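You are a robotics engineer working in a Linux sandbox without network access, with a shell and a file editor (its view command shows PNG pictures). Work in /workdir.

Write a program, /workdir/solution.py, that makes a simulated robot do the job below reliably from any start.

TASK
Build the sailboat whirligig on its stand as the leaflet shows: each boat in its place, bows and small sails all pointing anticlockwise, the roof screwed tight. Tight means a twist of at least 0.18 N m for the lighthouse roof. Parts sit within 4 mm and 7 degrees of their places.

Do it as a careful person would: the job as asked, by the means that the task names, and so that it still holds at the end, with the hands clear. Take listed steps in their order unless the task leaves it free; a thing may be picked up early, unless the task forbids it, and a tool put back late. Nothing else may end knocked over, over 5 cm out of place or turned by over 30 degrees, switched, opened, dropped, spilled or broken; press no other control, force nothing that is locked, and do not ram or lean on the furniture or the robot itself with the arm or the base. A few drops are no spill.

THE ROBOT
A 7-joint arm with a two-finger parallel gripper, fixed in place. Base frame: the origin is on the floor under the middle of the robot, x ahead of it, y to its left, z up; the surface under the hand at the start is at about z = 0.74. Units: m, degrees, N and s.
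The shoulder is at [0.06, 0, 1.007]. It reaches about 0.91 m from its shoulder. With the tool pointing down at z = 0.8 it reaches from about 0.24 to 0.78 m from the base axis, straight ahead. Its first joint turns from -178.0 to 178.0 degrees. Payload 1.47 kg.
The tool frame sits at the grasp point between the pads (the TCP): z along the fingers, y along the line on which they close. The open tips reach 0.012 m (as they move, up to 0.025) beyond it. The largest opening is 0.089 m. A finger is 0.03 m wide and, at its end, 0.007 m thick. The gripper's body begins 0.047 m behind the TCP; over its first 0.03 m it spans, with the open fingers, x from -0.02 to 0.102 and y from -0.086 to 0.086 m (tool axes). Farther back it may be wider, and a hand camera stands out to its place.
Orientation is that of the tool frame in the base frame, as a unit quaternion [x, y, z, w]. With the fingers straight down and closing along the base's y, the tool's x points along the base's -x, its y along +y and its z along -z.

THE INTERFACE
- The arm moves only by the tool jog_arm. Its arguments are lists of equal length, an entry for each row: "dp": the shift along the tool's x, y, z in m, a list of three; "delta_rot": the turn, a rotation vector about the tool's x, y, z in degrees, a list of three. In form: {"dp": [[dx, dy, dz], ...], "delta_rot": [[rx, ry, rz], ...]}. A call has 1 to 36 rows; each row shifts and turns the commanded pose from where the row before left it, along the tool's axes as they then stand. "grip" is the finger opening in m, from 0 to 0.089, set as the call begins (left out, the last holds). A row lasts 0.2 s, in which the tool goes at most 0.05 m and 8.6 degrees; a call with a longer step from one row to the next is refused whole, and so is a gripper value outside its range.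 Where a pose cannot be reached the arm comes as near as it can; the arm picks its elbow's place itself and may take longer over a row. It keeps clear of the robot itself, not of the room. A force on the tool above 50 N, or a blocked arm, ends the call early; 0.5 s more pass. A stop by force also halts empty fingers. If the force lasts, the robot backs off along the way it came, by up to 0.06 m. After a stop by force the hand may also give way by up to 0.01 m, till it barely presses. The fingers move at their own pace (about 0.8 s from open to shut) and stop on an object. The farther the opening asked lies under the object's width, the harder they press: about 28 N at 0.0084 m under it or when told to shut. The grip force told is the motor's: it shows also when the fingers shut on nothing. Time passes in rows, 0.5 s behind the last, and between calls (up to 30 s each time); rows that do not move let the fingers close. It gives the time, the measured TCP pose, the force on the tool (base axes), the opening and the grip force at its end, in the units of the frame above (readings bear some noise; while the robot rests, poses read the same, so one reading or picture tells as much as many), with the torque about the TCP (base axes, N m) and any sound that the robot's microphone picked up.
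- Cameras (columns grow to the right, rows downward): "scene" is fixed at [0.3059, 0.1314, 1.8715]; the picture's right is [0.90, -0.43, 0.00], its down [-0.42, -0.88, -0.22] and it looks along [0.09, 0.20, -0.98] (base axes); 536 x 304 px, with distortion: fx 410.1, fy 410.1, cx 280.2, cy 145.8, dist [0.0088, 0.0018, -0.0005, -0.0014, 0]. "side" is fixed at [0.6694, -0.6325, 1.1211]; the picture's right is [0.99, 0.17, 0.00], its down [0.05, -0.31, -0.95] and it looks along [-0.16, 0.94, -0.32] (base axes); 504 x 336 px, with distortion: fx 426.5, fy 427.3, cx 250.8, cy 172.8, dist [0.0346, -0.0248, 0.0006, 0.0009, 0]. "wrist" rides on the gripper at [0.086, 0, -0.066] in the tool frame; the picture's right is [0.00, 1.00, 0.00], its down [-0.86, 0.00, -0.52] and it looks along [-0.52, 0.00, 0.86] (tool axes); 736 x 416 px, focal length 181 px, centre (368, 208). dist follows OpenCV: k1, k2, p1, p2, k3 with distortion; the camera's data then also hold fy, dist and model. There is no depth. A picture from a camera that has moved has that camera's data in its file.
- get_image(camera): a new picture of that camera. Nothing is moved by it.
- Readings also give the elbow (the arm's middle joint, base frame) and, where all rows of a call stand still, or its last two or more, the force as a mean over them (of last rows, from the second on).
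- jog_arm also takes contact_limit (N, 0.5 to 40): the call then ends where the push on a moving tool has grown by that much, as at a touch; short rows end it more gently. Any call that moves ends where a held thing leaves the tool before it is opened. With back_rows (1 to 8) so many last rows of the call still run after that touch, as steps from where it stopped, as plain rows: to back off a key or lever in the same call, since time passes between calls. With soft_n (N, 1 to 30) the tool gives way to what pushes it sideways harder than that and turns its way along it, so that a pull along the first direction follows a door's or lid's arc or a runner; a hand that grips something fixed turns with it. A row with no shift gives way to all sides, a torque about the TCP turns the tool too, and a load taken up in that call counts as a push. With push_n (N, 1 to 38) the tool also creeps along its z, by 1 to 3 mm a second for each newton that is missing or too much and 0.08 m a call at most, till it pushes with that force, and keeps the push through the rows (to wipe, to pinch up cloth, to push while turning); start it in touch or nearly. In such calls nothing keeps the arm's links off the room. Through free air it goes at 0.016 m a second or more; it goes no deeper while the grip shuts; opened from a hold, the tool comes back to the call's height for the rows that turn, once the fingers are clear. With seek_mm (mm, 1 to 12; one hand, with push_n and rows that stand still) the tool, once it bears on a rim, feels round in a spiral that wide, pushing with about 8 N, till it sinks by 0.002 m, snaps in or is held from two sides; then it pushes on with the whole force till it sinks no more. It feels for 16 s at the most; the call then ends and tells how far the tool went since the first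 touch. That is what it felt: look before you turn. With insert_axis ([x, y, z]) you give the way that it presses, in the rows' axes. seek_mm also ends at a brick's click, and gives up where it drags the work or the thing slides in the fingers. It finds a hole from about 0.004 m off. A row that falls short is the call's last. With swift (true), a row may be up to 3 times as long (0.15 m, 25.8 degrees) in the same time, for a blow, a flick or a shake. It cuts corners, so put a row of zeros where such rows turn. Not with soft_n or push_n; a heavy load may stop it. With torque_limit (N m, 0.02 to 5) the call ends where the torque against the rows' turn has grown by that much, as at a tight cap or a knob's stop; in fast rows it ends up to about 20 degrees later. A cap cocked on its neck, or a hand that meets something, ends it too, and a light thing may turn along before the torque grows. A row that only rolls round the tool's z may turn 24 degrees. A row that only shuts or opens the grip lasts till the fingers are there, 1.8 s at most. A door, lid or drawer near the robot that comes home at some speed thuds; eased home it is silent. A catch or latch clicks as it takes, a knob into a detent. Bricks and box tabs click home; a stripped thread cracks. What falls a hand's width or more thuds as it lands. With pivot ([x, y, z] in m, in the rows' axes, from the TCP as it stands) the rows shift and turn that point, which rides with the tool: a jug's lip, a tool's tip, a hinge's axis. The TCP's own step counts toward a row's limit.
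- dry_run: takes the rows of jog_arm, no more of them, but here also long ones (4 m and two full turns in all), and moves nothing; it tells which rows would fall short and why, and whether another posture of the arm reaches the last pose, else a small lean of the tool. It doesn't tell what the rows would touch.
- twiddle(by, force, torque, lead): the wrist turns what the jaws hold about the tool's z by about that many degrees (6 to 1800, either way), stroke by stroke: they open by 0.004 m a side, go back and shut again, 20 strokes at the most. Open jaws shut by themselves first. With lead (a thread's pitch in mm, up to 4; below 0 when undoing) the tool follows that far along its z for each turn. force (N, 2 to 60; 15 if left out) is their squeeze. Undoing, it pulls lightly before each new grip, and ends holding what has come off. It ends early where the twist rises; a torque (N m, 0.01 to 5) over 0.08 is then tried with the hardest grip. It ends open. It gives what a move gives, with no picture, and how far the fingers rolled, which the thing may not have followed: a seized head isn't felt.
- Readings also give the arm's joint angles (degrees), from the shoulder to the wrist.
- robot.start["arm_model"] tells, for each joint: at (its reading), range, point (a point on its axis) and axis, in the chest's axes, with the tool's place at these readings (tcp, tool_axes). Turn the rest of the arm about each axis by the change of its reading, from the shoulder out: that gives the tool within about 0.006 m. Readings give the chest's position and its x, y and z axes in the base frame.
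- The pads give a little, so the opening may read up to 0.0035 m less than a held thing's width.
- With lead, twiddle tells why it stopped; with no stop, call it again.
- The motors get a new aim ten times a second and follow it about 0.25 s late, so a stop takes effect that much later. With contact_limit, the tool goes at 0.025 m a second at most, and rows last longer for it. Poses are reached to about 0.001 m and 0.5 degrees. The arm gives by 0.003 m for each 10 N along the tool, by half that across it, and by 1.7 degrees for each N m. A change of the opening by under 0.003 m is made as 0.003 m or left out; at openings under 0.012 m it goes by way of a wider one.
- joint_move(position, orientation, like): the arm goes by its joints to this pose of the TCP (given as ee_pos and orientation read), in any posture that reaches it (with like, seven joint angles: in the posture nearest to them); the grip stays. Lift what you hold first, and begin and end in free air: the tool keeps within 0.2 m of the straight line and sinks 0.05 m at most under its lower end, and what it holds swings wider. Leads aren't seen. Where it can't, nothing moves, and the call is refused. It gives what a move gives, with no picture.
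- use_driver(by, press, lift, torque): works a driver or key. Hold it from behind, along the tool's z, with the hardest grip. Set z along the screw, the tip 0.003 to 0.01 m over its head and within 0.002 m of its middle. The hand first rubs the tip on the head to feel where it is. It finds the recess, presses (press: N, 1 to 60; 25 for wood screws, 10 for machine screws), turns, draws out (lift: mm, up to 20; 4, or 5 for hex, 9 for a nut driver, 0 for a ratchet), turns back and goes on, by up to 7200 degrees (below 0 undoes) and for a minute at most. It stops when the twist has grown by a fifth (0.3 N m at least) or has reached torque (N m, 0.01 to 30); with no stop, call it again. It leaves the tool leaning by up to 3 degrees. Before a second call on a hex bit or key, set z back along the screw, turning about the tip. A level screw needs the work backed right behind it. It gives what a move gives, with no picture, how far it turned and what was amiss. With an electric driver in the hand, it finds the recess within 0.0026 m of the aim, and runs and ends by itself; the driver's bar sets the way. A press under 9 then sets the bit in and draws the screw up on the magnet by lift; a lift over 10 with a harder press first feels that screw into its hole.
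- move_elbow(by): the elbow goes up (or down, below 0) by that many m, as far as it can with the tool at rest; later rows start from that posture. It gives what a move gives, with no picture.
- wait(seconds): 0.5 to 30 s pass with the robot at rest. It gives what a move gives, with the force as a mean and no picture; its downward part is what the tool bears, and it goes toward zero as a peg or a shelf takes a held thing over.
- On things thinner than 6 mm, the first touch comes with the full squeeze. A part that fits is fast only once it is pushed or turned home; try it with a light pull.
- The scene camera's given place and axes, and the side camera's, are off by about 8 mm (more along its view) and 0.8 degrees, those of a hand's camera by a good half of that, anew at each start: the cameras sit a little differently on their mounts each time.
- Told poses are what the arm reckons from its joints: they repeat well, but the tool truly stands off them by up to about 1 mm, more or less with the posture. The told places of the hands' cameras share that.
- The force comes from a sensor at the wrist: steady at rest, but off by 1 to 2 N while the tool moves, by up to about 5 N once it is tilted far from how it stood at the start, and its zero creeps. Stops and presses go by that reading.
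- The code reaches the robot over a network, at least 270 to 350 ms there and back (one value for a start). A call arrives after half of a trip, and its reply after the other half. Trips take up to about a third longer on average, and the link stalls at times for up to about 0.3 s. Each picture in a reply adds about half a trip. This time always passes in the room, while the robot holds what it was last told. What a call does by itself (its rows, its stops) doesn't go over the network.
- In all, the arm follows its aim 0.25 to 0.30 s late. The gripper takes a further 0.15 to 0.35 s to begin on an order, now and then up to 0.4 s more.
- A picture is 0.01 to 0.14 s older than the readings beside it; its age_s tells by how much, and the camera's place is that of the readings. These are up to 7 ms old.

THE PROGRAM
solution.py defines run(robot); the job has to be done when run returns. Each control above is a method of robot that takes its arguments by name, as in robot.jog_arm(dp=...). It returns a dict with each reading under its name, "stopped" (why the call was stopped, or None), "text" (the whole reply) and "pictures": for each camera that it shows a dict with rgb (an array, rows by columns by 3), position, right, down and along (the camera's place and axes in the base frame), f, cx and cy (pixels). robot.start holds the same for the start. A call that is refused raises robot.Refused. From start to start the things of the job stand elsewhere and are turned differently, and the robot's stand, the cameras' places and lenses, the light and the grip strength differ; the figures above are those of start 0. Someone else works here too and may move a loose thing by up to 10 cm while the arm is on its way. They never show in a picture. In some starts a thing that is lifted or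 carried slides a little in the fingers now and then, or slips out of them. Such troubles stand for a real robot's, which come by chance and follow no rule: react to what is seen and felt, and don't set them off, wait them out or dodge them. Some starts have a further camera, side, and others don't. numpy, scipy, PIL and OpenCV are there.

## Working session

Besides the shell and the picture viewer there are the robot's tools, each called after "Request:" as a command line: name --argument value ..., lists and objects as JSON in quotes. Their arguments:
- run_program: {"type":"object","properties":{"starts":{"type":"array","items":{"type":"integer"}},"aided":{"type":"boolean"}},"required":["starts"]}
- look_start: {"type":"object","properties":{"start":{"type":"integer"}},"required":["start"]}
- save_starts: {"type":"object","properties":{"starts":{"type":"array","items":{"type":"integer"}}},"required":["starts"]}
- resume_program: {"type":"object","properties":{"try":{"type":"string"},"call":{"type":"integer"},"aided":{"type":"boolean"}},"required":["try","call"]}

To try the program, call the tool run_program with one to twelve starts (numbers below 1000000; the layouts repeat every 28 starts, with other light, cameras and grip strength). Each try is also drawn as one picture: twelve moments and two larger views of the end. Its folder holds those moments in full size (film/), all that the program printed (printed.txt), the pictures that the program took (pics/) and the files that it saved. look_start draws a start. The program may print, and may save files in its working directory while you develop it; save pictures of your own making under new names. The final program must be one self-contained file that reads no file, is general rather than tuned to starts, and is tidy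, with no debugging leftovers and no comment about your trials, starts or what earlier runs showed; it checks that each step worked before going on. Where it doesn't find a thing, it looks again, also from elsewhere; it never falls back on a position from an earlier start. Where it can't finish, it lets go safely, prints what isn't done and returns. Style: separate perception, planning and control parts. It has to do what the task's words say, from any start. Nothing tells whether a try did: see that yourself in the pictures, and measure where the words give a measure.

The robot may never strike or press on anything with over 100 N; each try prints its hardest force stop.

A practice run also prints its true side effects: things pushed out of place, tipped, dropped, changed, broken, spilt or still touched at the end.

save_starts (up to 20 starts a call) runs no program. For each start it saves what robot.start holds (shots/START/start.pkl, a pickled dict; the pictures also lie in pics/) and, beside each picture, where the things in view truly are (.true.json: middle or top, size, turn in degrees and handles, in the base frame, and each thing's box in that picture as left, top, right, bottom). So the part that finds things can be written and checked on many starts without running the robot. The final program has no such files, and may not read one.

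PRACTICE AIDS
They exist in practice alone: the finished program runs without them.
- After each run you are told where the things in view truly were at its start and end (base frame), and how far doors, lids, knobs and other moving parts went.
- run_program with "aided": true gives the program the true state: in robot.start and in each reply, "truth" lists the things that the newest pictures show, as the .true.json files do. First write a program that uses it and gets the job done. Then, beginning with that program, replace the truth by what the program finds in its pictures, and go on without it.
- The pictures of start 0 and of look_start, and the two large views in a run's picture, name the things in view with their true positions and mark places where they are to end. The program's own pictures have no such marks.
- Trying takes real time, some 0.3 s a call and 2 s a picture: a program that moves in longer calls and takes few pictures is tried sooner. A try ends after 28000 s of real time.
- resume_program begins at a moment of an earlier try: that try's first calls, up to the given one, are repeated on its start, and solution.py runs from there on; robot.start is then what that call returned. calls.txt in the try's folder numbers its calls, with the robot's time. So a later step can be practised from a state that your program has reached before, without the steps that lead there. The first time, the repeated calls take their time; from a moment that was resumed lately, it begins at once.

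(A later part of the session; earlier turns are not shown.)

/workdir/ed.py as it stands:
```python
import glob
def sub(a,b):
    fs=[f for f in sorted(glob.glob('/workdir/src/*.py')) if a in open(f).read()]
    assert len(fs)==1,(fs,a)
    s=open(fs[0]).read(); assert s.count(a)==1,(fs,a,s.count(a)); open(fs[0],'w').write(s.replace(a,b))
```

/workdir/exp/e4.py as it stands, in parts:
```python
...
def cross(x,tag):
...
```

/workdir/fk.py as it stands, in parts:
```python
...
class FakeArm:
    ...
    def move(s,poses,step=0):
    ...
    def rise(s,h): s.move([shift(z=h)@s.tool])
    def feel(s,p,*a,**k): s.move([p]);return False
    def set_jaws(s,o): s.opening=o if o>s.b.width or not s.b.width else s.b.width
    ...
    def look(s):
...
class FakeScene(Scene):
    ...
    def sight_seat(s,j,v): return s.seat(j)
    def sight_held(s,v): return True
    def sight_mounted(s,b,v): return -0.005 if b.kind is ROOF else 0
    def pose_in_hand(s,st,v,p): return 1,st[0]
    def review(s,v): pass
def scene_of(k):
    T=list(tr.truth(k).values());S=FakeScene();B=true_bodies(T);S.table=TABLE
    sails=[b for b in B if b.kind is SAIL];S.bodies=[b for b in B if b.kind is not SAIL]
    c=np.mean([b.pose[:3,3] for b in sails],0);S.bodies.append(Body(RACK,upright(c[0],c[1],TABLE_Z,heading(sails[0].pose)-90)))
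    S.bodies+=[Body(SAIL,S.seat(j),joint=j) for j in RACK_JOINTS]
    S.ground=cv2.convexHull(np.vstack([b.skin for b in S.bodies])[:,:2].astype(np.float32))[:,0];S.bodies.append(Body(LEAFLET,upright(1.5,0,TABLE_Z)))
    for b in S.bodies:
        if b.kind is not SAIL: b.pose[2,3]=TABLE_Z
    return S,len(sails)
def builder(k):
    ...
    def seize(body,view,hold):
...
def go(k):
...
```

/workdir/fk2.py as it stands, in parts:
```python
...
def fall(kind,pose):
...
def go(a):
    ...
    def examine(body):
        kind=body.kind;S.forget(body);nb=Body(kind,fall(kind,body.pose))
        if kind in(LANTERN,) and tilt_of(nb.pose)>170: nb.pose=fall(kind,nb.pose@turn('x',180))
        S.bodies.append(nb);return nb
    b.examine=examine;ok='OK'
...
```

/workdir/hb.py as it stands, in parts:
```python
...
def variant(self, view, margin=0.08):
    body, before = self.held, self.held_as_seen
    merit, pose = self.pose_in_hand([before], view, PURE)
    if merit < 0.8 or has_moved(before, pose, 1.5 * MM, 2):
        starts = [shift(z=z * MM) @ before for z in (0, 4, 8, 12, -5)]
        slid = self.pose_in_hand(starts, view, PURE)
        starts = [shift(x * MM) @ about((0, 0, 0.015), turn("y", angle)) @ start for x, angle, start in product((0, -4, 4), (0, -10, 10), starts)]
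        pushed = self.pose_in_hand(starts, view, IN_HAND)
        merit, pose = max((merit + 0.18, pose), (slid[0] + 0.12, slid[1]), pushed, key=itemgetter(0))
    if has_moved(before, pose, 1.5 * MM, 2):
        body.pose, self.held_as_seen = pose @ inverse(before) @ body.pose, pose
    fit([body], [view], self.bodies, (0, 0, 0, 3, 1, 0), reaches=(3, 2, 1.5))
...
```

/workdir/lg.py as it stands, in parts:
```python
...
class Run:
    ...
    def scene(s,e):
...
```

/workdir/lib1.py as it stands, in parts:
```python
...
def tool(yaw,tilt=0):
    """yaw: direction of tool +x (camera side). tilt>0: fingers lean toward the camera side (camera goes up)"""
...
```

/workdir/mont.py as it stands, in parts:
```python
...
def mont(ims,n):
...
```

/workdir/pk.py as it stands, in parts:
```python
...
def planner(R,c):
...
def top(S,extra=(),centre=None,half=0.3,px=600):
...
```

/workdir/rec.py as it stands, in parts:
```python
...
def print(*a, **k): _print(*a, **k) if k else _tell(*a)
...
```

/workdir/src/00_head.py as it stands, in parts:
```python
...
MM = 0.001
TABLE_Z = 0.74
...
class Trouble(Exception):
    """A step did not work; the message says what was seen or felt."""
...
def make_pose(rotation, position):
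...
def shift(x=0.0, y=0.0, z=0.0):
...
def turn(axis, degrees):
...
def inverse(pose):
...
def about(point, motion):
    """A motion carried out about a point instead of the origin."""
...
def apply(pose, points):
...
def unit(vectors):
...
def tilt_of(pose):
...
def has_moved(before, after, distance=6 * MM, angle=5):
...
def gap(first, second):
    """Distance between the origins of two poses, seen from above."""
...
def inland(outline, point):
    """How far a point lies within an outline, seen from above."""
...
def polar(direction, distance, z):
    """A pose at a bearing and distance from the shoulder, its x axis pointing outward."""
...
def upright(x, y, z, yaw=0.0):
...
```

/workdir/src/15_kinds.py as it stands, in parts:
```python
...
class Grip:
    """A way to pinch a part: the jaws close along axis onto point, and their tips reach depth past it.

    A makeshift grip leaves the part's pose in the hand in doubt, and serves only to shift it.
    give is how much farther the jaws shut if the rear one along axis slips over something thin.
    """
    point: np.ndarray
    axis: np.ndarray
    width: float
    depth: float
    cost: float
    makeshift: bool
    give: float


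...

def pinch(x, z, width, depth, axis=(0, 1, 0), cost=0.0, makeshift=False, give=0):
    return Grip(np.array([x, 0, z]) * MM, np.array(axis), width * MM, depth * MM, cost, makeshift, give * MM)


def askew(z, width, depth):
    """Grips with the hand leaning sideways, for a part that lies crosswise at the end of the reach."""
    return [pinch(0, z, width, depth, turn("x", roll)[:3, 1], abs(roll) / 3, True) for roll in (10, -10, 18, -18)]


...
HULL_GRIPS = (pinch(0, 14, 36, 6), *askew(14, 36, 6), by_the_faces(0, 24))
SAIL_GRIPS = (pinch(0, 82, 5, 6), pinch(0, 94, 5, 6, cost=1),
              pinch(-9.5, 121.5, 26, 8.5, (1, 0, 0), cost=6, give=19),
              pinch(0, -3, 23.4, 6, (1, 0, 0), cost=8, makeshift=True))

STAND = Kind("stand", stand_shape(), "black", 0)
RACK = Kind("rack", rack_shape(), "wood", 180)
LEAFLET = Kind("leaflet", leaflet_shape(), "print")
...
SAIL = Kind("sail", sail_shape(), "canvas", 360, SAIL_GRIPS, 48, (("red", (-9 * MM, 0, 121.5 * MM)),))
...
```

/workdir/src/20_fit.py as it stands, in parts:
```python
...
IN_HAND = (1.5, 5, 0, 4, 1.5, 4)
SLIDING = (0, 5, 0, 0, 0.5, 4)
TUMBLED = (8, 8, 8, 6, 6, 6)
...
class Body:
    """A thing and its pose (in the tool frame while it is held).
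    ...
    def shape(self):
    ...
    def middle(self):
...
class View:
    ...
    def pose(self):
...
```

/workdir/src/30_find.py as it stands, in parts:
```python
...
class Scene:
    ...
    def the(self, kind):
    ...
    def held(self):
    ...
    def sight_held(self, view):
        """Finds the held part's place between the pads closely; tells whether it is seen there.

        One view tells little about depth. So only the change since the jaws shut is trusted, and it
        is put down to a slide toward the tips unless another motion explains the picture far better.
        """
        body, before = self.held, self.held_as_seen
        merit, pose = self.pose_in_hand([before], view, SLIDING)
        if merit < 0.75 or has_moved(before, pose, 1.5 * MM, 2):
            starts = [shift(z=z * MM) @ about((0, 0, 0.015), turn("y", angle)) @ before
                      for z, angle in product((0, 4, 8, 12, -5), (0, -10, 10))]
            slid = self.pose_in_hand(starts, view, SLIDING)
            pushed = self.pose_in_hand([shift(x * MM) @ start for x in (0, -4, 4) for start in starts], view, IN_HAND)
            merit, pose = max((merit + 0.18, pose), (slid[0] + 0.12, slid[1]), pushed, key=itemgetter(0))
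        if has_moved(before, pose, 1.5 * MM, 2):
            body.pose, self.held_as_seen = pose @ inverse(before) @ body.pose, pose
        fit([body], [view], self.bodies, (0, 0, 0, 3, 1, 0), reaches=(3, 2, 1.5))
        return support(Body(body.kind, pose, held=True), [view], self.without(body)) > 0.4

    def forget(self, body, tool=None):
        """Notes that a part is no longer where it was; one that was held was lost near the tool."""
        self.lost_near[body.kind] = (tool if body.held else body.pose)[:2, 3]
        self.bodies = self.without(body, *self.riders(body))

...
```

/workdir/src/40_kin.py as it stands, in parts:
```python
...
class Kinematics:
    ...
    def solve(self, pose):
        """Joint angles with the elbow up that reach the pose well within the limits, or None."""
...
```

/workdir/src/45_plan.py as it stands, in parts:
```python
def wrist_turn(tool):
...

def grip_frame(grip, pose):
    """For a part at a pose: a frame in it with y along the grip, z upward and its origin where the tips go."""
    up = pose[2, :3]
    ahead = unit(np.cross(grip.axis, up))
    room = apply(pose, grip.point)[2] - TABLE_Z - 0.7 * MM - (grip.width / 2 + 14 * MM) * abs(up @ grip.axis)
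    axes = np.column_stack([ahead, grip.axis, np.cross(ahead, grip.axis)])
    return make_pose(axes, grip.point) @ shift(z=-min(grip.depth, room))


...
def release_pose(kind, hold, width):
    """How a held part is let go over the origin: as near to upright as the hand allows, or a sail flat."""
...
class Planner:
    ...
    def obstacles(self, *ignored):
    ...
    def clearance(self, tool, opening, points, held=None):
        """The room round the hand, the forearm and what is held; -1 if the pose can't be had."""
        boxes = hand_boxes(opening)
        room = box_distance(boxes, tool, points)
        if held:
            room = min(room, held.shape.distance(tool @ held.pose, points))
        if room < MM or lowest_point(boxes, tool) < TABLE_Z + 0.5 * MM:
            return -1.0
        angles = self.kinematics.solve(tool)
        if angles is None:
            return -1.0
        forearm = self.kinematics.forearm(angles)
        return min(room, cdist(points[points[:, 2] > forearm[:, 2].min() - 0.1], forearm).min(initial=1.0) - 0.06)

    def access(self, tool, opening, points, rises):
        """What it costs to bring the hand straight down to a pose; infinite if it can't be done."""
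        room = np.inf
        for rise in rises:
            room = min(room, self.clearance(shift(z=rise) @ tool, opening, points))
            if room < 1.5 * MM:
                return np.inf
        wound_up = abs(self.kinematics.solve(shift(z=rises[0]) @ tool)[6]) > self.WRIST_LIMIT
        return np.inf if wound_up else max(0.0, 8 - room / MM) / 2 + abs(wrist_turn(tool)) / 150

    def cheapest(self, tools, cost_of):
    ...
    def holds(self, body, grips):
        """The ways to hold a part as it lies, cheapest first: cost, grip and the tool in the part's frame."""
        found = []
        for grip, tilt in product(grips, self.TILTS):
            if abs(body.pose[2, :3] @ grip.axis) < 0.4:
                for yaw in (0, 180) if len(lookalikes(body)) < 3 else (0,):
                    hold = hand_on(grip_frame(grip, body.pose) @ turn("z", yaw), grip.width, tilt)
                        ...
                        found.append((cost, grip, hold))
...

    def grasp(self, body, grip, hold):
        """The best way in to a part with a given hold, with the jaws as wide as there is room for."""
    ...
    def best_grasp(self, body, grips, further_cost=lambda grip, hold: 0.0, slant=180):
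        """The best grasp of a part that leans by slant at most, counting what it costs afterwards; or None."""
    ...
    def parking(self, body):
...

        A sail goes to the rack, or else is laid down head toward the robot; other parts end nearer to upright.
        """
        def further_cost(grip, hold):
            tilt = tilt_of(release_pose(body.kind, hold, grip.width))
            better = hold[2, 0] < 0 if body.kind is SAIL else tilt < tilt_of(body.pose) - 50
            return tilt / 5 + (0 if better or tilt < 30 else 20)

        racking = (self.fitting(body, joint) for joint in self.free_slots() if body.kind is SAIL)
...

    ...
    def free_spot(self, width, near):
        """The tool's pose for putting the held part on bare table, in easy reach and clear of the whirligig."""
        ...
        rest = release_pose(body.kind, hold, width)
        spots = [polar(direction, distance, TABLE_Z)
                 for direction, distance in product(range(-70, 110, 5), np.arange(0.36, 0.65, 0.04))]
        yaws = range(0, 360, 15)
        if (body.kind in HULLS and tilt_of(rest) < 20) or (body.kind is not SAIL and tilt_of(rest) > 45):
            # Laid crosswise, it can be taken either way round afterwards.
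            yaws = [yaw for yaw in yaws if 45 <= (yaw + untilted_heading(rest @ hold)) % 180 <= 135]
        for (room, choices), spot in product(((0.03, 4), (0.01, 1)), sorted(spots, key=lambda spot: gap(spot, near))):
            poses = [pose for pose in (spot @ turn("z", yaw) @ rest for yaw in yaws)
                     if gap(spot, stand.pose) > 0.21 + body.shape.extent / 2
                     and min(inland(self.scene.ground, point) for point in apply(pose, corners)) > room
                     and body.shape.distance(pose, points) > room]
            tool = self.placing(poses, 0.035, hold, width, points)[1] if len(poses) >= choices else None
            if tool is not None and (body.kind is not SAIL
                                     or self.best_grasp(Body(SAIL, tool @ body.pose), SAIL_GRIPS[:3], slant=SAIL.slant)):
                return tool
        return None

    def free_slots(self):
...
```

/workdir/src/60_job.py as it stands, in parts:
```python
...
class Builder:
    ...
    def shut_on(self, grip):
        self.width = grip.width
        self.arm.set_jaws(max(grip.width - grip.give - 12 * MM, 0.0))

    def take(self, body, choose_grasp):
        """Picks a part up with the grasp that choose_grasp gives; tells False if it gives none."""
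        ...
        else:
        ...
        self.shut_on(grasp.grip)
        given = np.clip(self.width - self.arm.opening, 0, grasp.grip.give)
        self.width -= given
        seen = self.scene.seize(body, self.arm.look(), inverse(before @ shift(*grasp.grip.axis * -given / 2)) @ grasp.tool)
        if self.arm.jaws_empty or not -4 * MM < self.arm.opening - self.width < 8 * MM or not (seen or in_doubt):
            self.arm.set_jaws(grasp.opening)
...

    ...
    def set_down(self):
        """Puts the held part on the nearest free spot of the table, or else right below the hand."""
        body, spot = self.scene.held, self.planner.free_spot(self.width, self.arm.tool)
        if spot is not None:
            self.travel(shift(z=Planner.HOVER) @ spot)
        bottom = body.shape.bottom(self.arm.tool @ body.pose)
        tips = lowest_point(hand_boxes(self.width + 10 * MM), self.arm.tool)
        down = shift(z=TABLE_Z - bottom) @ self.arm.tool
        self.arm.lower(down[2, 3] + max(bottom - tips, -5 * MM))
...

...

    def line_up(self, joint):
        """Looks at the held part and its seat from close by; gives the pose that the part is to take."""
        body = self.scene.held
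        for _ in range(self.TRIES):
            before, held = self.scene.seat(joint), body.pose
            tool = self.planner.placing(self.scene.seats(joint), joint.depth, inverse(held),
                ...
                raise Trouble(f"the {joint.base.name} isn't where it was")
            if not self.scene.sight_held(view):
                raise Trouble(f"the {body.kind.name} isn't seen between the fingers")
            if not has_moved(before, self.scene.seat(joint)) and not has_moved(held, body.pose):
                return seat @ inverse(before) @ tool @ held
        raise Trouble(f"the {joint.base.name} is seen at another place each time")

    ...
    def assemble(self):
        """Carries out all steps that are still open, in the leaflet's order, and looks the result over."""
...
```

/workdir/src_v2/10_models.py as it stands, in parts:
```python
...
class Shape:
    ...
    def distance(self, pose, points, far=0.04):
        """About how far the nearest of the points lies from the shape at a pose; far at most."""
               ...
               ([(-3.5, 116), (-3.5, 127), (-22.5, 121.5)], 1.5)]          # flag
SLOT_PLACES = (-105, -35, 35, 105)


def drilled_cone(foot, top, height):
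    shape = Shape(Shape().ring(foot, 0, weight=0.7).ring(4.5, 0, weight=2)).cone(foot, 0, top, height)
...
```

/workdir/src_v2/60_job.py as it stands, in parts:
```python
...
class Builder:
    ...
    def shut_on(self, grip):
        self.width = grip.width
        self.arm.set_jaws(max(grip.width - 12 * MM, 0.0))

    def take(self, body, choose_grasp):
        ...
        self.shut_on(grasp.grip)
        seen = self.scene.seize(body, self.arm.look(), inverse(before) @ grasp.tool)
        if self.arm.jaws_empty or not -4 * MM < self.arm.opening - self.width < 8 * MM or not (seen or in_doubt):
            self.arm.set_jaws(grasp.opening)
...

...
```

```bash
cd /workdir && export OMP_NUM_THREADS=1 OPENBLAS_NUM_THREADS=1 && rm -rf src_v3 && cp -r src src_v3 && cat > p1.py <<'E'
from ed import sub
sub('''    give is how much farther the jaws shut if the rear one along axis slips over something thin.
''','''    A deep grip holds only at its full depth, and tilt is how far the hand may lean.
''')
sub('''    makeshift: bool
    give: float
''','''    makeshift: bool = False
    deep: bool = False
    tilt: float = 90.0
''')
sub('''def pinch(x, z, width, depth, axis=(0, 1, 0), cost=0.0, makeshift=False, give=0):
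    return Grip(np.array([x, 0, z]) * MM, np.array(axis), width * MM, depth * MM, cost, makeshift, give * MM)
''','''def pinch(x, z, width, depth, axis=(0, 1, 0), cost=0.0, **traits):
    return Grip(np.array([x, 0, z]) * MM, np.array(axis), width * MM, depth * MM, cost, **traits)
''')
sub('''turn("x", roll)[:3, 1], abs(roll) / 3, True) for roll in (10, -10, 18, -18)]''','''turn("x", roll)[:3, 1], abs(roll) / 3, makeshift=True)
            for roll in (10, -10, 18, -18)]''')
sub('''SAIL_GRIPS = (pinch(0, 82, 5, 6), pinch(0, 94, 5, 6, cost=1),
              pinch(-9.5, 121.5, 26, 8.5, (1, 0, 0), cost=6, give=19),
              pinch(0, -3, 23.4, 6, (1, 0, 0), cost=8, makeshift=True))
''','''FLAG_GRIP = pinch(-9.5, 121.5, 26, 8.5, (1, 0, 0), cost=6, deep=True)
TAB_GRIPS = (pinch(0, -3, 23.4, 6, (1, 0, 0), cost=8, makeshift=True, tilt=0),
             pinch(0, 5, 23.4, 6, (1, 0, 0), cost=10, makeshift=True))
SAIL_GRIPS = (pinch(0, 82, 5, 6), pinch(0, 94, 5, 6, cost=1), FLAG_GRIP, *TAB_GRIPS)
''')
sub('''SLOT_PLACES = (-105, -35, 35, 105)
''','''SLOT_PLACES = (-105, -35, 35, 105)
RACK_TOP = TABLE_Z + 20 * MM
SAIL_SLIDE = 0.04       # how far a sail can slide between the pads and still be held (m)
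''')
sub('SLIDING = (0, 5, 0, 0, 0.5, 4)','SLIDING = (0, 0, 0, 0, 0.5, 4)')
sub('''        if merit < 0.75 or has_moved(before, pose, 1.5 * MM, 2):
            starts = [shift(z=z * MM) @ about((0, 0, 0.015), turn("y", angle)) @ before
                      for z, angle in product((0, 4, 8, 12, -5), (0, -10, 10))]
            slid = self.pose_in_hand(starts, view, SLIDING)
            pushed = self.pose_in_hand([shift(x * MM) @ start for x in (0, -4, 4) for start in starts], view, IN_HAND)
''','''        if merit < 0.8 or has_moved(before, pose, 1.5 * MM, 2):
            starts = [shift(z=z * MM) @ before for z in (0, 4, 8, 12, -5)]
            slid = self.pose_in_hand(starts, view, SLIDING)
            starts = [shift(x * MM) @ about((0, 0, 0.015), turn("y", angle)) @ start
                      for x, angle, start in product((0, -4, 4), (0, -10, 10), starts)]
            pushed = self.pose_in_hand(starts, view, IN_HAND)
''')
sub('''    def forget(self, body, tool=None):''','''    def slide_held(self, distance):
        """Notes that the held part has slid toward its foot."""
        self.held.pose, self.held_as_seen = (pose @ shift(z=-distance) for pose in (self.held.pose, self.held_as_seen))

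    def forget(self, body, tool=None):''')
# planning
sub('''def grip_frame(grip, pose):
    """For a part at a pose: a frame in it with y along the grip, z upward and its origin where the tips go."""
    up = pose[2, :3]
    ahead = unit(np.cross(grip.axis, up))
    room = apply(pose, grip.point)[2] - TABLE_Z - 0.7 * MM - (grip.width / 2 + 14 * MM) * abs(up @ grip.axis)
    axes = np.column_stack([ahead, grip.axis, np.cross(ahead, grip.axis)])
    return make_pose(axes, grip.point) @ shift(z=-min(grip.depth, room))
''','''def room_below(grip, pose):
    """For a part at a pose: how far past the grip's point the tips can go before they meet the table."""
    return apply(pose, grip.point)[2] - TABLE_Z - 0.7 * MM - (grip.width / 2 + 14 * MM) * abs(pose[2, :3] @ grip.axis)


def grip_frame(grip, pose):
    """For a part at a pose: a frame in it with y along the grip, z upward and its origin where the tips go."""
    ahead = unit(np.cross(grip.axis, pose[2, :3]))
    axes = np.column_stack([ahead, grip.axis, np.cross(ahead, grip.axis)])
    return make_pose(axes, grip.point) @ shift(z=-min(grip.depth, room_below(grip, pose)))
''')
sub('''        if held:
            room = min(room, held.shape.distance(tool @ held.pose, points))
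''','''        if held:
            slides = (0.0, SAIL_SLIDE) if held.kind is SAIL else (0.0,)
            room = min(room, *(held.shape.distance(tool @ shift(z=slide) @ held.pose, points) for slide in slides))
''')
sub('''        wound_up = abs(self.kinematics.solve(shift(z=rises[0]) @ tool)[6]) > self.WRIST_LIMIT
        return np.inf if wound_up else max(0.0, 8 - room / MM) / 2 + abs(wrist_turn(tool)) / 150
''','''        roll, bend, spin = self.kinematics.solve(shift(z=rises[0]) @ tool)[4:]
        if abs(spin) > self.WRIST_LIMIT:
            return np.inf
        strain = (max(abs(roll) - 70, 0) + max(10 - bend, 0)) / 12
        return strain + max(0.0, 8 - room / MM) / 2 + abs(wrist_turn(tool)) / 150
''')
sub('''        for grip, tilt in product(grips, self.TILTS):
            if abs(body.pose[2, :3] @ grip.axis) < 0.4:
''','''        level = [grip for grip in grips if abs(body.pose[2, :3] @ grip.axis) < 0.4
                 and not (grip.deep and room_below(grip, body.pose) < grip.depth - MM)]
        for grip, tilt in product(level, self.TILTS):
            if abs(tilt) <= grip.tilt:
''')
sub('''        A sail goes to the rack, or else is laid down head toward the robot; other parts end nearer to upright.
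        """
        def further_cost(grip, hold):
            tilt = tilt_of(release_pose(body.kind, hold, grip.width))
            better = hold[2, 0] < 0 if body.kind is SAIL else tilt < tilt_of(body.pose) - 50
            return tilt / 5 + (0 if better or tilt < 30 else 20)
''','''        A sail goes into the rack, or else is laid across it; other parts end nearer to upright.
        """
        def further_cost(grip, hold):
            tilt = tilt_of(release_pose(body.kind, hold, grip.width))
            return tilt / 5 + (0 if tilt < max(tilt_of(body.pose) - 50, 30) else 20)
''')
sub('''            if tool is not None and (body.kind is not SAIL
                                     or self.best_grasp(Body(SAIL, tool @ body.pose), SAIL_GRIPS[:3], slant=SAIL.slant)):
                return tool
        return None
''','''            if tool is not None:
                return tool
        return None

    def perch(self, width):
        """The tool's pose for laying the held sail across the rack, or None.

        Its flag is too thin to be gripped on the table. Jutting out over the rack's edge, it can be.
        """
        rack, hold = self.scene.the(RACK), inverse(self.scene.held.pose)
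        rest, others, points = release_pose(SAIL, hold, width), self.obstacles(rack), self.obstacles()
        best = np.inf, None
        for x, yaw in product(np.linspace(-0.105, 0.105, 7), range(0, 360, 15)):
            sail = Body(SAIL, rack.pose @ upright(x, 0, RACK_TOP - TABLE_Z, yaw) @ rest)
            if sail.tumbled and SAIL.shape.distance(sail.pose, others) > 0.01:
                cost = self.access(sail.pose @ hold, width + 10 * MM, points, (0, self.HOVER))
                if cost < best[0] and (grasp := self.best_grasp(sail, [FLAG_GRIP], slant=SAIL.slant)):
                    best = min(best, (cost + grasp.cost, sail.pose @ hold), key=itemgetter(0))
        return best[1]
''')
# job
sub('''        self.arm.set_jaws(max(grip.width - grip.give - 12 * MM, 0.0))''','''        self.arm.set_jaws(max(grip.width - 12 * MM, 0.0))''')
sub('''        given = np.clip(self.width - self.arm.opening, 0, grasp.grip.give)
        self.width -= given
        seen = self.scene.seize(body, self.arm.look(), inverse(before @ shift(*grasp.grip.axis * -given / 2)) @ grasp.tool)
''','''        seen = self.scene.seize(body, self.arm.look(), inverse(before) @ grasp.tool)
''')
sub('''        """Puts the held part on the nearest free spot of the table, or else right below the hand."""
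        body, spot = self.scene.held, self.planner.free_spot(self.width, self.arm.tool)
        if spot is not None:
''','''        """Puts the held part on the nearest free spot (a sail on the rack), or else right below the hand."""
        body = self.scene.held
        spot, level = self.planner.perch(self.width) if body.kind is SAIL else None, RACK_TOP
        if spot is None:
            spot, level = self.planner.free_spot(self.width, self.arm.tool), TABLE_Z
        if spot is not None:
''')
sub('''        down = shift(z=TABLE_Z - bottom) @ self.arm.tool''','''        down = shift(z=level - bottom) @ self.arm.tool''')
sub('''    def line_up(self, joint):
        """Looks at the held part and its seat from close by; gives the pose that the part is to take."""
        body = self.scene.held
        for _ in range(self.TRIES):
''','''    def gauge(self, mouth):
        """Touches the held sail's foot down beside a slot. Seen edge on, it doesn't show how far it has slid."""
        beside = mouth @ shift(y=9 * MM) @ inverse(self.scene.held.pose)
        above = shift(z=SAIL_SLIDE + 0.01) @ beside
        self.arm.move([above])
        if not self.arm.feel(shift(z=-0.012) @ beside, 3, 2 * MM):
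            raise Trouble("the sail's foot isn't felt beside the slot")
        slide = self.arm.tool[2, 3] - beside[2, 3]
        self.scene.slide_held(slide)
        self.arm.move([shift(z=max(slide, 0)) @ above])

    def line_up(self, joint):
        """Looks at the held part and its seat from close by; gives the pose that the part is to take."""
        body = self.scene.held
        for _ in range(self.TRIES):
''')
sub('''            if not self.scene.sight_held(view):
                raise Trouble(f"the {body.kind.name} isn't seen between the fingers")
            if not has_moved(before, self.scene.seat(joint)) and not has_moved(held, body.pose):
                return seat @ inverse(before) @ tool @ held
''','''            if has_moved(before, self.scene.seat(joint)):
                continue
            seat = seat @ inverse(before) @ tool @ held
            if body.kind is SAIL:
                self.gauge(shift(z=joint.depth) @ seat)
            if not self.scene.sight_held(view):
                raise Trouble(f"the {body.kind.name} isn't seen between the fingers")
            if not has_moved(held, body.pose):
                return seat
''')
E
python3 p1.py && python3 - <<'E'
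s=open('/workdir/fk.py').read()
s=s.replace("    def sight_held(s,v): return True\n","    def sight_held(s,v): return True\n    def slide_held(s,d): pass\n")
s=s.replace("def feel(s,p,*a,**k): s.move([p]);return False","def feel(s,p,*a,**k): s.move([shift(z=0.012)@p if a else p]);return bool(a)")
open('/workdir/fk.py','w').write(s)
s=open('/workdir/fk2.py').read()
s=s.replace("        kind=body.kind;S.forget(body);nb=Body(kind,fall(kind,body.pose))\n","        kind=body.kind;S.forget(body);nb=Body(kind,fall(kind,body.pose))\n        if kind is SAIL and abs(body.middle[2]-0.7625)<0.002: nb.pose=body.pose;b.notes.append('PERCH')\n")
open('/workdir/fk2.py','w').write(s)
E
tail -12 fk.py; time python3 fk.py 2>&1 | cut -c1-150 | head -32
```

```text
        return sz(body,view,hold)
    b.scene.seize=seize
    return b
def go(k):
    t0=time.time();b=builder(k)
    try: b.assemble();b.withdraw()
    except Trouble as e: b.notes.append('TROUBLE '+repr(e))
    except Exception as e: import traceback;b.notes.append('EXC '+traceback.format_exc()[-400:])
    return '%d %s T%.0f'%(k,b.notes,time.time()-t0)
if __name__=='__main__':
    with Pool(2) as p:
        for o in p.imap(go,[int(a) for a in sys.argv[1:]] or range(28)): print(o,flush=True)
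0 ['reloc black tower piece', 'black t t28'] T27
1 ['reloc green hull'] T18
2 ['reloc brass disc', 'reloc black tower piece'] T20
3 ['reloc green hull', 'reloc black tower piece', 'black t t35'] T22
4 [] T20
5 ['reloc red hull', 'reloc teal arm', 'reloc teal arm', 'reloc teal arm', 'reloc teal arm', 'reloc teal arm', 'TROUBLE Trouble("the teal arm can\'t b
6 ['green h t35'] T23
7 ['reloc green hull', 'reloc blue hull'] T23
8 ['reloc green hull'] T18
9 ['reloc brass disc', 'brass d t28', 'sail t28'] T31
10 ['reloc orange hull'] T16
11 ['reloc brass disc', 'reloc white tower piece', 'sail t28'] T27
12 ['sail t28'] T23
13 ['reloc brass disc', 'sail t42'] T22
14 [] T15
15 ['reloc green hull'] T19
16 ['reloc black tower piece', 'black t t35'] T22
17 ['reloc red hull', 'reloc orange hull', 'sail t28'] T31
18 ['reloc lantern bead', 'red hul t28', 'sail t35'] T29
19 ['reloc gallery disc'] T19
20 ['reloc gallery disc', 'reloc lantern bead', 'lantern t28'] T27
21 ['reloc brass disc', 'brass d t35', 'reloc teal arm', 'teal ar t35', 'reloc teal arm', 'teal ar t35', 'reloc teal arm', 'teal ar t35', 'reloc teal 
22 ['reloc black tower piece', 'black t t35'] T23
23 ['reloc green hull', 'sail t28'] T28
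24 ['reloc lantern bead', 'reloc green hull'] T22
25 ['reloc black tower piece'] T15
26 [] T24
27 ['reloc red hull', 'reloc black tower piece', 'black t t28', 'sail t28'] T18
real	5m9.396s
user	10m4.437s
sys	0m1.506s
```

```bash
cd /workdir && export OMP_NUM_THREADS=1 OPENBLAS_NUM_THREADS=1 && cat > t1.py <<'E'
from fk import *
import pk
ims=[]
for k in (5,21):
    b=builder(k);S=b.scene
    fs=b.planner.free_spot
    def f(w,n):
        r=fs(w,n);print(k,S.held.kind.name,None if r is None else (r@S.held.pose)[:3,3]);return r
    b.planner.free_spot=f
    def draw():
        im=pk.top(S,centre=(0.45,0.0),half=0.75,px=500);f=lambda P:((np.array([0.75,1.2])-P[:,[1,0]])*500/1.5).astype(np.int32)
        cv2.polylines(im,[f(S.ground)],True,(0,255,0));return im
    ims.append(draw())
    try: b.assemble()
    except Trouble as e: print(e)
    ims.append(draw())
cv2.imwrite('v/a.png',mont(ims,2))
E
python3 t1.py 2>&1 | tail -20
```

```text
5 red hull [0.6251 0.3171 0.74  ]
5 teal arm None
5 teal arm None
5 teal arm None
5 teal arm None
5 teal arm None
the teal arm can't be brought to its place
21 brass disc [0.4588 0.186  0.74  ]
21 teal arm None
21 teal arm None
21 teal arm None
21 teal arm None
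21 teal arm None
the teal arm can't be brought to its place
```

View /workdir/v/a.png

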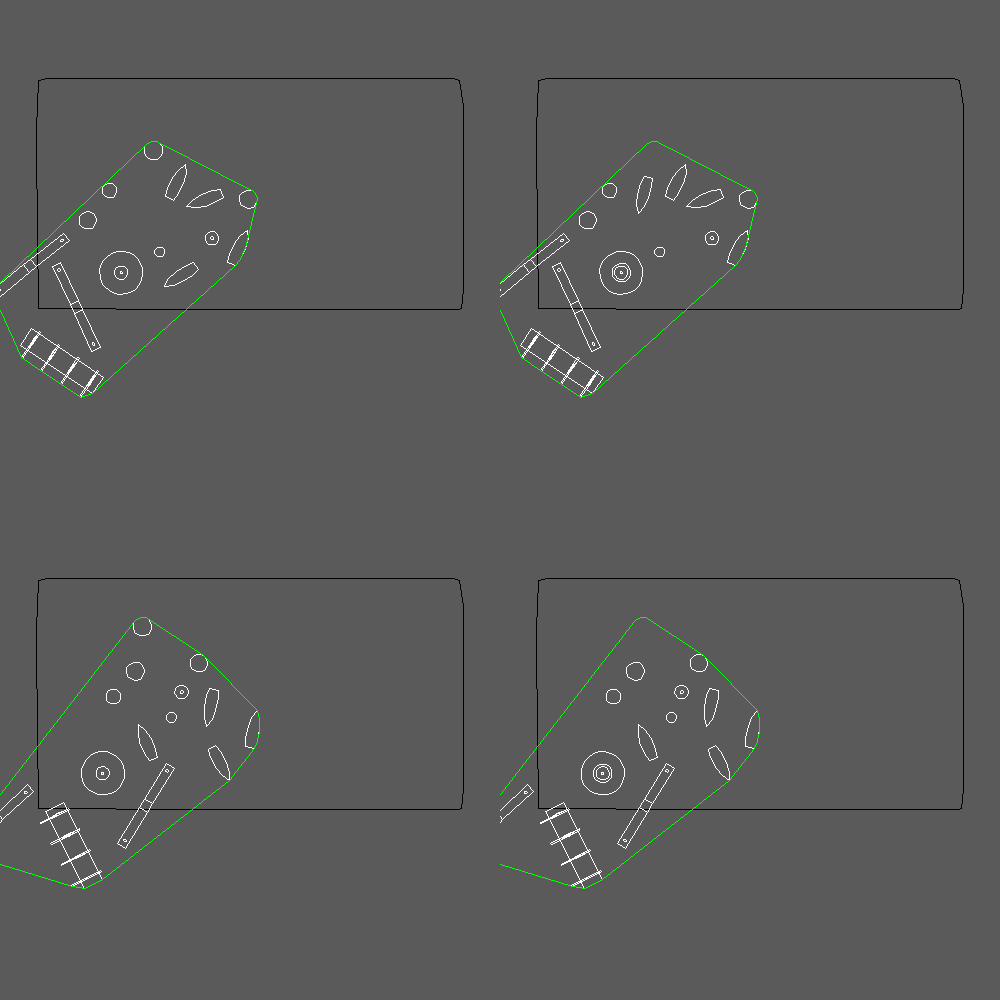

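```bash
cd /workdir && export OMP_NUM_THREADS=1 OPENBLAS_NUM_THREADS=1 && cat > p1.py <<'E'
from ed import sub
sub('''        spots = [polar(direction, distance, TABLE_Z)
                 for direction, distance in product(range(-70, 110, 5), np.arange(0.36, 0.65, 0.04))]
''','''        spots = [polar(direction, distance, TABLE_Z)
                 for direction, distance in product(range(-70, 110, 5), np.arange(0.36, 0.65, 0.04))]
        spots = sorted((spot for spot in spots if inland(self.scene.ground, spot[:2, 3]) > 0.03),
                       key=lambda spot: gap(spot, near))
''')
sub('''        for (room, choices), spot in product(((0.03, 4), (0.01, 1)), sorted(spots, key=lambda spot: gap(spot, near))):
            poses = [pose for pose in (spot @ turn("z", yaw) @ rest for yaw in yaws)
                     if gap(spot, stand.pose) > 0.21 + body.shape.extent / 2
                     and min(inland(self.scene.ground, point) for point in apply(pose, corners)) > room
                     and body.shape.distance(pose, points) > room]
''','''        for (sweep, room, choices), spot in product(((0.21, 0.03, 4), (0.21, 0.01, 1), (0.0, 0.01, 1)), spots):
            poses = [pose for pose in (spot @ turn("z", yaw) @ rest for yaw in yaws)
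                     if gap(spot, stand.pose) > sweep + body.shape.extent / 2
                     and min(inland(self.scene.table, point) for point in apply(pose, corners)) > room
                     and body.shape.distance(pose, points) > room]
''')
E
python3 p1.py && python3 - <<'E'
s=open('/workdir/fk.py').read()
s=s.replace("S.bodies.append(Body(LEAFLET,upright(1.5,0,TABLE_Z)))","S.bodies.append(Body(LEAFLET,upright(1.5,0,TABLE_Z)))\n    S.table=cv2.convexHull(np.float32(np.vstack([S.ground+0.04*np.array([np.cos(a),np.sin(a)]) for a in np.arange(8)*np.pi/4])))[:,0]")
open('/workdir/fk.py','w').write(s)
E
time python3 fk.py 5 21 0 17 2>&1 | cut -c1-150 | head; time python3 fk2.py sail 1 2>&1 | cut -c1-200 | head -40
```

```text
5 ['reloc red hull', 'reloc teal arm'] T23
21 ['reloc brass disc', 'brass d t35', 'reloc teal arm', 'teal ar t35', 'reloc teal arm'] T22
0 ['reloc black tower piece', 'black t t28'] T23
17 ['reloc red hull', 'reloc orange hull', 'sail t28'] T23
0/0 OK sail u0.3 r0.49 stand 0.12 t90 ['reloc sail', 'DRAG', 'reloc sail', 'down t90', 'PERCH', 'reloc sail', 'sail t42'] T7
1/0 OK sail u0.4 r0.62 stand 0.31 t90 ['reloc sail', 'sail t35', 'down t0'] T2
2/0 OK sail u0.7 r0.59 stand 0.14 t90 ['reloc sail', 'DRAG', 'reloc sail', 'down t90', 'PERCH', 'reloc sail', 'sail t42', 'down t0'] T7
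3/0 OK sail u0.4 r0.39 stand 0.18 t90 ['reloc sail', 'sail t28', 'down t90', 'PERCH', 'reloc sail', 'sail t42'] T11
4/0 OK sail u0.4 r0.45 stand 0.16 t90 ['reloc sail', 'down t90', 'PERCH', 'sail t42'] T6
5/0 OK sail u0.0 r0.58 stand 0.22 t90 ['reloc sail', 'sail t35', 'down t0'] T2
6/0 OK sail u0.3 r0.44 stand 0.19 t90 ['reloc sail', 'sail t35', 'down t0'] T2
7/0 OK sail u0.0 r0.51 stand 0.25 t90 ['reloc sail', 'sail t35', 'down t0'] T2
8/0 OK sail u0.0 r0.56 stand 0.24 t90 ['reloc sail', 'sail t35', 'down t0'] T2
9/0 OK sail u0.0 r0.64 stand 0.37 t90 ['reloc sail', 'sail t48', 'down t0'] T3
10/0 FAIL the sail can't be brought to its place sail u0.0 r0.52 stand 0.15 t90 ['reloc sail', 'DRAG', 'reloc sail', 'DRAG', 'reloc sail', 'DRAG', 'reloc sail', 'DRAG', 'reloc sail', 'DRAG'] T3
11/0 OK sail u0.0 r0.44 stand 0.40 t90 ['reloc sail', 'sail t35', 'down t0'] T2
12/0 OK sail u0.2 r0.75 stand 0.37 t90 ['reloc sail', 'sail t48', 'down t0'] T1
13/0 OK sail u0.4 r0.65 stand 0.13 t90 ['reloc sail', 'DRAG', 'reloc sail', 'down t90', 'PERCH', 'reloc sail', 'sail t55'] T8
14/0 OK sail u0.9 r0.35 stand 0.19 t90 ['reloc sail', 'DRAG', 'reloc sail', 'sail t48', 'down t0'] T2
15/0 OK sail u0.2 r0.58 stand 0.28 t90 ['reloc sail', 'sail t35', 'down t0'] T2
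16/0 OK sail u0.2 r0.46 stand 0.28 t90 ['reloc sail', 'sail t35', 'down t0'] T2
17/0 OK sail u0.7 r0.59 stand 0.15 t90 ['reloc sail', 'DRAG', 'reloc sail', 'sail t48', 'down t0'] T2
18/0 OK sail u0.2 r0.52 stand 0.24 t90 ['reloc sail', 'sail t48', 'down t0', 'sail t35'] T3
19/0 OK sail u0.2 r0.65 stand 0.31 t90 ['reloc sail', 'sail t35', 'down t90', 'PERCH', 'reloc sail', 'sail t42', 'down t0'] T5
20/0 FAIL the sail can't be got at where it lies sail u0.9 r0.68 stand 0.12 t90 ['reloc sail'] T5
21/0 OK sail u0.4 r0.41 stand 0.21 t90 ['reloc sail', 'down t90', 'PERCH', 'sail t42'] T4
22/0 FAIL the sail can't be brought to its place sail u0.4 r0.55 stand 0.15 t90 ['reloc sail', 'down t90', 'reloc sail', 'down t90', 'reloc sail', 'down t90', 'reloc sail', 'down t90', 'reloc sail', '
23/0 OK sail u0.3 r0.62 stand 0.32 t90 ['reloc sail', 'sail t48', 'down t0'] T4
24/0 OK sail u0.3 r0.38 stand 0.19 t90 ['reloc sail', 'DRAG', 'reloc sail', 'sail t35', 'down t0'] T5
25/0 OK sail u1.0 r0.40 stand 0.14 t90 ['reloc sail', 'DRAG', 'reloc sail', 'DRAG', 'reloc sail', 'sail t35', 'down t0'] T2
26/0 OK sail u0.8 r0.61 stand 0.20 t90 ['reloc sail', 'sail t35', 'down t0'] T3
27/0 OK sail u0.0 r0.70 stand 0.30 t90 ['reloc sail', 'sail t35', 'down t0'] T2
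real	0m47.164s
user	1m30.340s
sys	0m0.979s

real	0m55.454s
user	1m46.995s
sys	0m1.703s
```

```bash
cd /workdir && export OMP_NUM_THREADS=1 OPENBLAS_NUM_THREADS=1 && cat > p1.py <<'E'
from ed import sub
sub('''    for lean in np.radians((0, 90) if kind is SAIL else range(0, 180, 5)):
''','''    by_its_edges = abs(hold[0, 1]) > 0.7
    for lean in np.radians(range(0, 180, 5) if kind is not SAIL else (90, 0) if by_its_edges else (0, 90)):
''')
E
python3 p1.py; time python3 fk2.py sail 3 > /tmp/fk2.txt 2>&1; grep -c OK /tmp/fk2.txt; grep -v "OK" /tmp/fk2.txt | cut -c1-220; grep "t0'" /tmp/fk2.txt | cut -c1-220; grep -c DRAG /tmp/fk2.txt
```

```text
42
1/0 FAIL the sail can't be brought to its place sail u0.4 r0.62 stand 0.31 t90 ['reloc sail', 'sail t35', 'down t90', 'reloc sail', 'sail t35', 'down t90', 'reloc sail', 'sail t35', 'down t90', 'reloc sail', 'sail t35', 
2/0 FAIL the sail can't be brought to its place sail u0.7 r0.59 stand 0.14 t90 ['reloc sail', 'DRAG', 'reloc sail', 'down t90', 'PERCH', 'reloc sail', 'sail t42', 'down t90', 'PERCH', 'reloc sail', 'sail t42', 'down t90'
5/0 FAIL the sail can't be brought to its place sail u0.0 r0.58 stand 0.22 t90 ['reloc sail', 'sail t35', 'down t90', 'PERCH', 'reloc sail', 'sail t42', 'down t90', 'PERCH', 'reloc sail', 'sail t42', 'down t90', 'PERCH',
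8/0 FAIL the sail can't be brought to its place sail u0.0 r0.56 stand 0.24 t90 ['reloc sail', 'sail t28', 'down t90', 'reloc sail', 'sail t28', 'down t90', 'reloc sail', 'sail t28', 'down t90', 'reloc sail', 'sail t28', 
10/0 FAIL the sail can't be brought to its place sail u0.0 r0.52 stand 0.15 t90 ['reloc sail', 'DRAG', 'reloc sail', 'DRAG', 'reloc sail', 'DRAG', 'reloc sail', 'DRAG', 'reloc sail', 'DRAG'] T5
12/0 FAIL the sail can't be brought to its place sail u0.2 r0.75 stand 0.37 t90 ['reloc sail', 'sail t35', 'down t90', 'PERCH', 'reloc sail', 'sail t42', 'down t90', 'PERCH', 'reloc sail', 'sail t42', 'down t90', 'PERCH'
15/0 FAIL the sail can't be brought to its place sail u0.2 r0.58 stand 0.28 t90 ['reloc sail', 'sail t35', 'down t90', 'PERCH', 'reloc sail', 'sail t35', 'down t90', 'PERCH', 'reloc sail', 'sail t35', 'down t90', 'PERCH'
17/0 FAIL the sail can't be brought to its place sail u0.7 r0.59 stand 0.15 t90 ['reloc sail', 'DRAG', 'reloc sail', 'sail t48', 'down t90', 'reloc sail', 'sail t35', 'down t90', 'reloc sail', 'sail t35', 'down t90', 're
18/0 FAIL the sail can't be brought to its place sail u0.2 r0.52 stand 0.24 t90 ['reloc sail', 'down t90', 'PERCH', 'reloc sail', 'sail t28', 'down t90', 'PERCH', 'reloc sail', 'sail t28', 'down t90', 'PERCH', 'reloc sai
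19/0 FAIL the sail can't be brought to its place sail u0.2 r0.65 stand 0.31 t90 ['reloc sail', 'sail t35', 'down t90', 'PERCH', 'reloc sail', 'sail t42', 'down t90', 'PERCH', 'reloc sail', 'sail t42', 'down t90', 'PERCH'
20/0 FAIL the sail can't be got at where it lies sail u0.9 r0.68 stand 0.12 t90 ['reloc sail'] T8
22/0 FAIL the sail can't be brought to its place sail u0.4 r0.55 stand 0.15 t90 ['reloc sail', 'down t90', 'reloc sail', 'down t90', 'reloc sail', 'down t90', 'reloc sail', 'down t90', 'reloc sail', 'down t90'] T12
23/0 FAIL the sail can't be brought to its place sail u0.3 r0.62 stand 0.32 t90 ['reloc sail', 'sail t35', 'down t90', 'PERCH', 'reloc sail', 'sail t42', 'down t90', 'PERCH', 'reloc sail', 'sail t42', 'down t90', 'PERCH'
24/0 FAIL the sail can't be brought to its place sail u0.3 r0.38 stand 0.19 t90 ['reloc sail', 'DRAG', 'reloc sail', 'sail t35', 'down t90', 'PERCH', 'reloc sail', 'sail t35', 'down t90', 'PERCH', 'reloc sail', 'sail t35
26/0 FAIL the sail can't be brought to its place sail u0.8 r0.61 stand 0.20 t90 ['reloc sail', 'down t90', 'reloc sail', 'sail t35', 'down t90', 'PERCH', 'reloc sail', 'sail t42', 'down t90', 'PERCH', 'reloc sail', 'sail
27/0 FAIL the sail can't be brought to its place sail u0.0 r0.70 stand 0.30 t90 ['reloc sail', 'sail t35', 'down t90', 'PERCH', 'reloc sail', 'sail t42', 'down t90', 'PERCH', 'reloc sail', 'sail t42', 'down t90', 'PERCH'
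0/1 FAIL the sail can't be brought to its place sail u0.0 r0.63 stand 0.25 t90 ['reloc sail', 'down t90', 'PERCH', 'reloc sail', 'sail t42', 'down t90', 'PERCH', 'reloc sail', 'sail t35', 'down t90', 'PERCH', 'reloc sail
2/1 FAIL the sail can't be brought to its place sail u0.8 r0.62 stand 0.18 t90 ['reloc sail', 'sail t28', 'down t90', 'PERCH', 'reloc sail', 'sail t42', 'down t90', 'PERCH', 'reloc sail', 'sail t42', 'down t90', 'PERCH',
3/1 FAIL the sail can't be brought to its place sail u1.0 r0.48 stand 0.15 t90 ['reloc sail', 'DRAG', 'reloc sail', 'DRAG', 'reloc sail', 'DRAG', 'reloc sail', 'DRAG', 'reloc sail', 'DRAG'] T6
5/1 FAIL the sail can't be brought to its place sail u0.3 r0.65 stand 0.25 t90 ['reloc sail', 'sail t28', 'down t90', 'reloc sail', 'sail t28', 'down t90', 'reloc sail', 'sail t28', 'down t90', 'reloc sail', 'sail t28', 
8/1 FAIL the sail can't be brought to its place sail u0.3 r0.48 stand 0.26 t90 ['reloc sail', 'sail t35', 'down t90', 'PERCH', 'reloc sail', 'sail t35', 'down t90', 'PERCH', 'reloc sail', 'sail t35', 'down t90', 'PERCH',
9/1 FAIL the sail can't be brought to its place sail u0.2 r0.71 stand 0.40 t90 ['reloc sail', 'down t90', 'reloc sail', 'sail t28', 'down t90', 'reloc sail', 'sail t35', 'down t90', 'reloc sail', 'sail t35', 'down t90', 
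10/1 FAIL the sail can't be brought to its place sail u0.0 r0.51 stand 0.20 t90 ['reloc sail', 'down t90', 'PERCH', 'reloc sail', 'sail t42', 'down t90', 'PERCH', 'reloc sail', 'sail t42', 'down t90', 'PERCH', 'reloc sai
12/1 FAIL there is no clear way for the hand sail u0.7 r0.40 stand 0.11 t90 ['reloc sail', 'sail t35', 'unreach r0.28 z0.77'] T13
13/1 FAIL there is no clear way for the hand sail u0.3 r0.47 stand 0.23 t90 ['reloc sail', 'DRAG', 'reloc sail', 'sail t35'] T13
17/1 FAIL the sail can't be brought to its place sail u0.5 r0.71 stand 0.35 t90 ['reloc sail', 'down t90', 'reloc sail', 'sail t28', 'down t90', 'reloc sail', 'sail t35', 'down t90', 'reloc sail', 'sail t35', 'down t90',
21/1 FAIL the sail can't be brought to its place sail u0.0 r0.70 stand 0.28 t90 ['reloc sail', 'DRAG', 'reloc sail', 'down t90', 'reloc sail', 'sail t35', 'down t90', 'reloc sail', 'sail t35', 'down t90', 'reloc sail', '
22/1 FAIL there is no clear way for the hand sail u0.7 r0.54 stand 0.22 t90 ['reloc sail', 'sail t35'] T10
23/1 FAIL the sail can't be brought to its place sail u0.0 r0.64 stand 0.45 t90 ['reloc sail', 'down t90', 'reloc sail', 'sail t35', 'down t90', 'PERCH', 'reloc sail', 'sail t42', 'down t90', 'PERCH', 'reloc sail', 'sail
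24/1 FAIL the sail can't be brought to its place sail u0.2 r0.35 stand 0.21 t90 ['reloc sail', 'DRAG', 'reloc sail', 'DRAG', 'reloc sail', 'DRAG', 'reloc sail', 'DRAG', 'reloc sail', 'DRAG'] T4
25/1 FAIL the sail can't be brought to its place sail u0.7 r0.44 stand 0.17 t90 ['reloc sail', 'DRAG', 'reloc sail', 'sail t35', 'down t90', 'PERCH', 'reloc sail', 'sail t35', 'down t90', 'PERCH', 'reloc sail', 'sail t35
27/1 FAIL the sail can't be brought to its place sail u0.2 r0.41 stand 0.18 t90 ['reloc sail', 'DRAG', 'reloc sail', 'DRAG', 'reloc sail', 'DRAG', 'reloc sail', 'DRAG', 'reloc sail', 'DRAG'] T8
2/2 FAIL the sail can't be brought to its place sail u0.3 r0.44 stand 0.14 t90 ['reloc sail', 'DRAG', 'reloc sail', 'DRAG', 'reloc sail', 'DRAG', 'reloc sail', 'DRAG', 'reloc sail', 'DRAG'] T10
4/2 FAIL the sail can't be brought to its place sail u0.9 r0.43 stand 0.16 t90 ['reloc sail', 'down t90', 'reloc sail', 'sail t35', 'down t90', 'PERCH', 'reloc sail', 'sail t35', 'down t90', 'PERCH', 'reloc sail', 'sail 
6/2 FAIL the sail can't be brought to its place sail u0.2 r0.52 stand 0.19 t90 ['reloc sail', 'DRAG', 'reloc sail', 'DRAG', 'reloc sail', 'DRAG', 'reloc sail', 'DRAG', 'reloc sail', 'DRAG'] T14
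7/2 FAIL the sail can't be brought to its place sail u0.4 r0.69 stand 0.32 t90 ['reloc sail', 'sail t28', 'down t90', 'PERCH', 'reloc sail', 'sail t42', 'down t90', 'PERCH', 'reloc sail', 'sail t42', 'down t90', 'PERCH',
8/2 FAIL the sail can't be brought to its place sail u0.9 r0.52 stand 0.18 t90 ['reloc sail', 'DRAG', 'reloc sail', 'sail t28', 'down t90', 'reloc sail', 'sail t35', 'down t90', 'reloc sail', 'sail t35', 'down t90', 'rel
17/2 FAIL the sail can't be brought to its place sail u0.4 r0.53 stand 0.25 t90 ['reloc sail', 'sail t28', 'down t90', 'PERCH', 'reloc sail', 'sail t42', 'down t90', 'PERCH', 'reloc sail', 'sail t42', 'down t90', 'PERCH'
19/2 FAIL the sail can't be brought to its place sail u0.4 r0.49 stand 0.18 t90 ['reloc sail', 'DRAG', 'reloc sail', 'DRAG', 'reloc sail', 'DRAG', 'reloc sail', 'DRAG', 'reloc sail', 'DRAG'] T4
21/2 FAIL the sail can't be brought to its place sail u0.8 r0.75 stand 0.23 t90 ['reloc sail', 'DRAG', 'reloc sail', 'DRAG', 'reloc sail', 'DRAG', 'reloc sail', 'DRAG', 'reloc sail', 'DRAG'] T11
22/2 FAIL the sail can't be brought to its place sail u0.1 r0.61 stand 0.20 t90 ['reloc sail', 'DRAG', 'reloc sail', 'DRAG', 'reloc sail', 'down t90', 'reloc sail', 'sail t35', 'down t90', 'reloc sail', 'sail t35', 'down
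27/2 FAIL the sail can't be brought to its place sail u0.2 r0.68 stand 0.30 t90 ['reloc sail', 'sail t28', 'down t90', 'PERCH', 'reloc sail', 'sail t42', 'down t90', 'PERCH', 'reloc sail', 'sail t42', 'down t90', 'PERCH'
27
real	6m36.176s
user	12m9.951s
sys	0m6.251s
```

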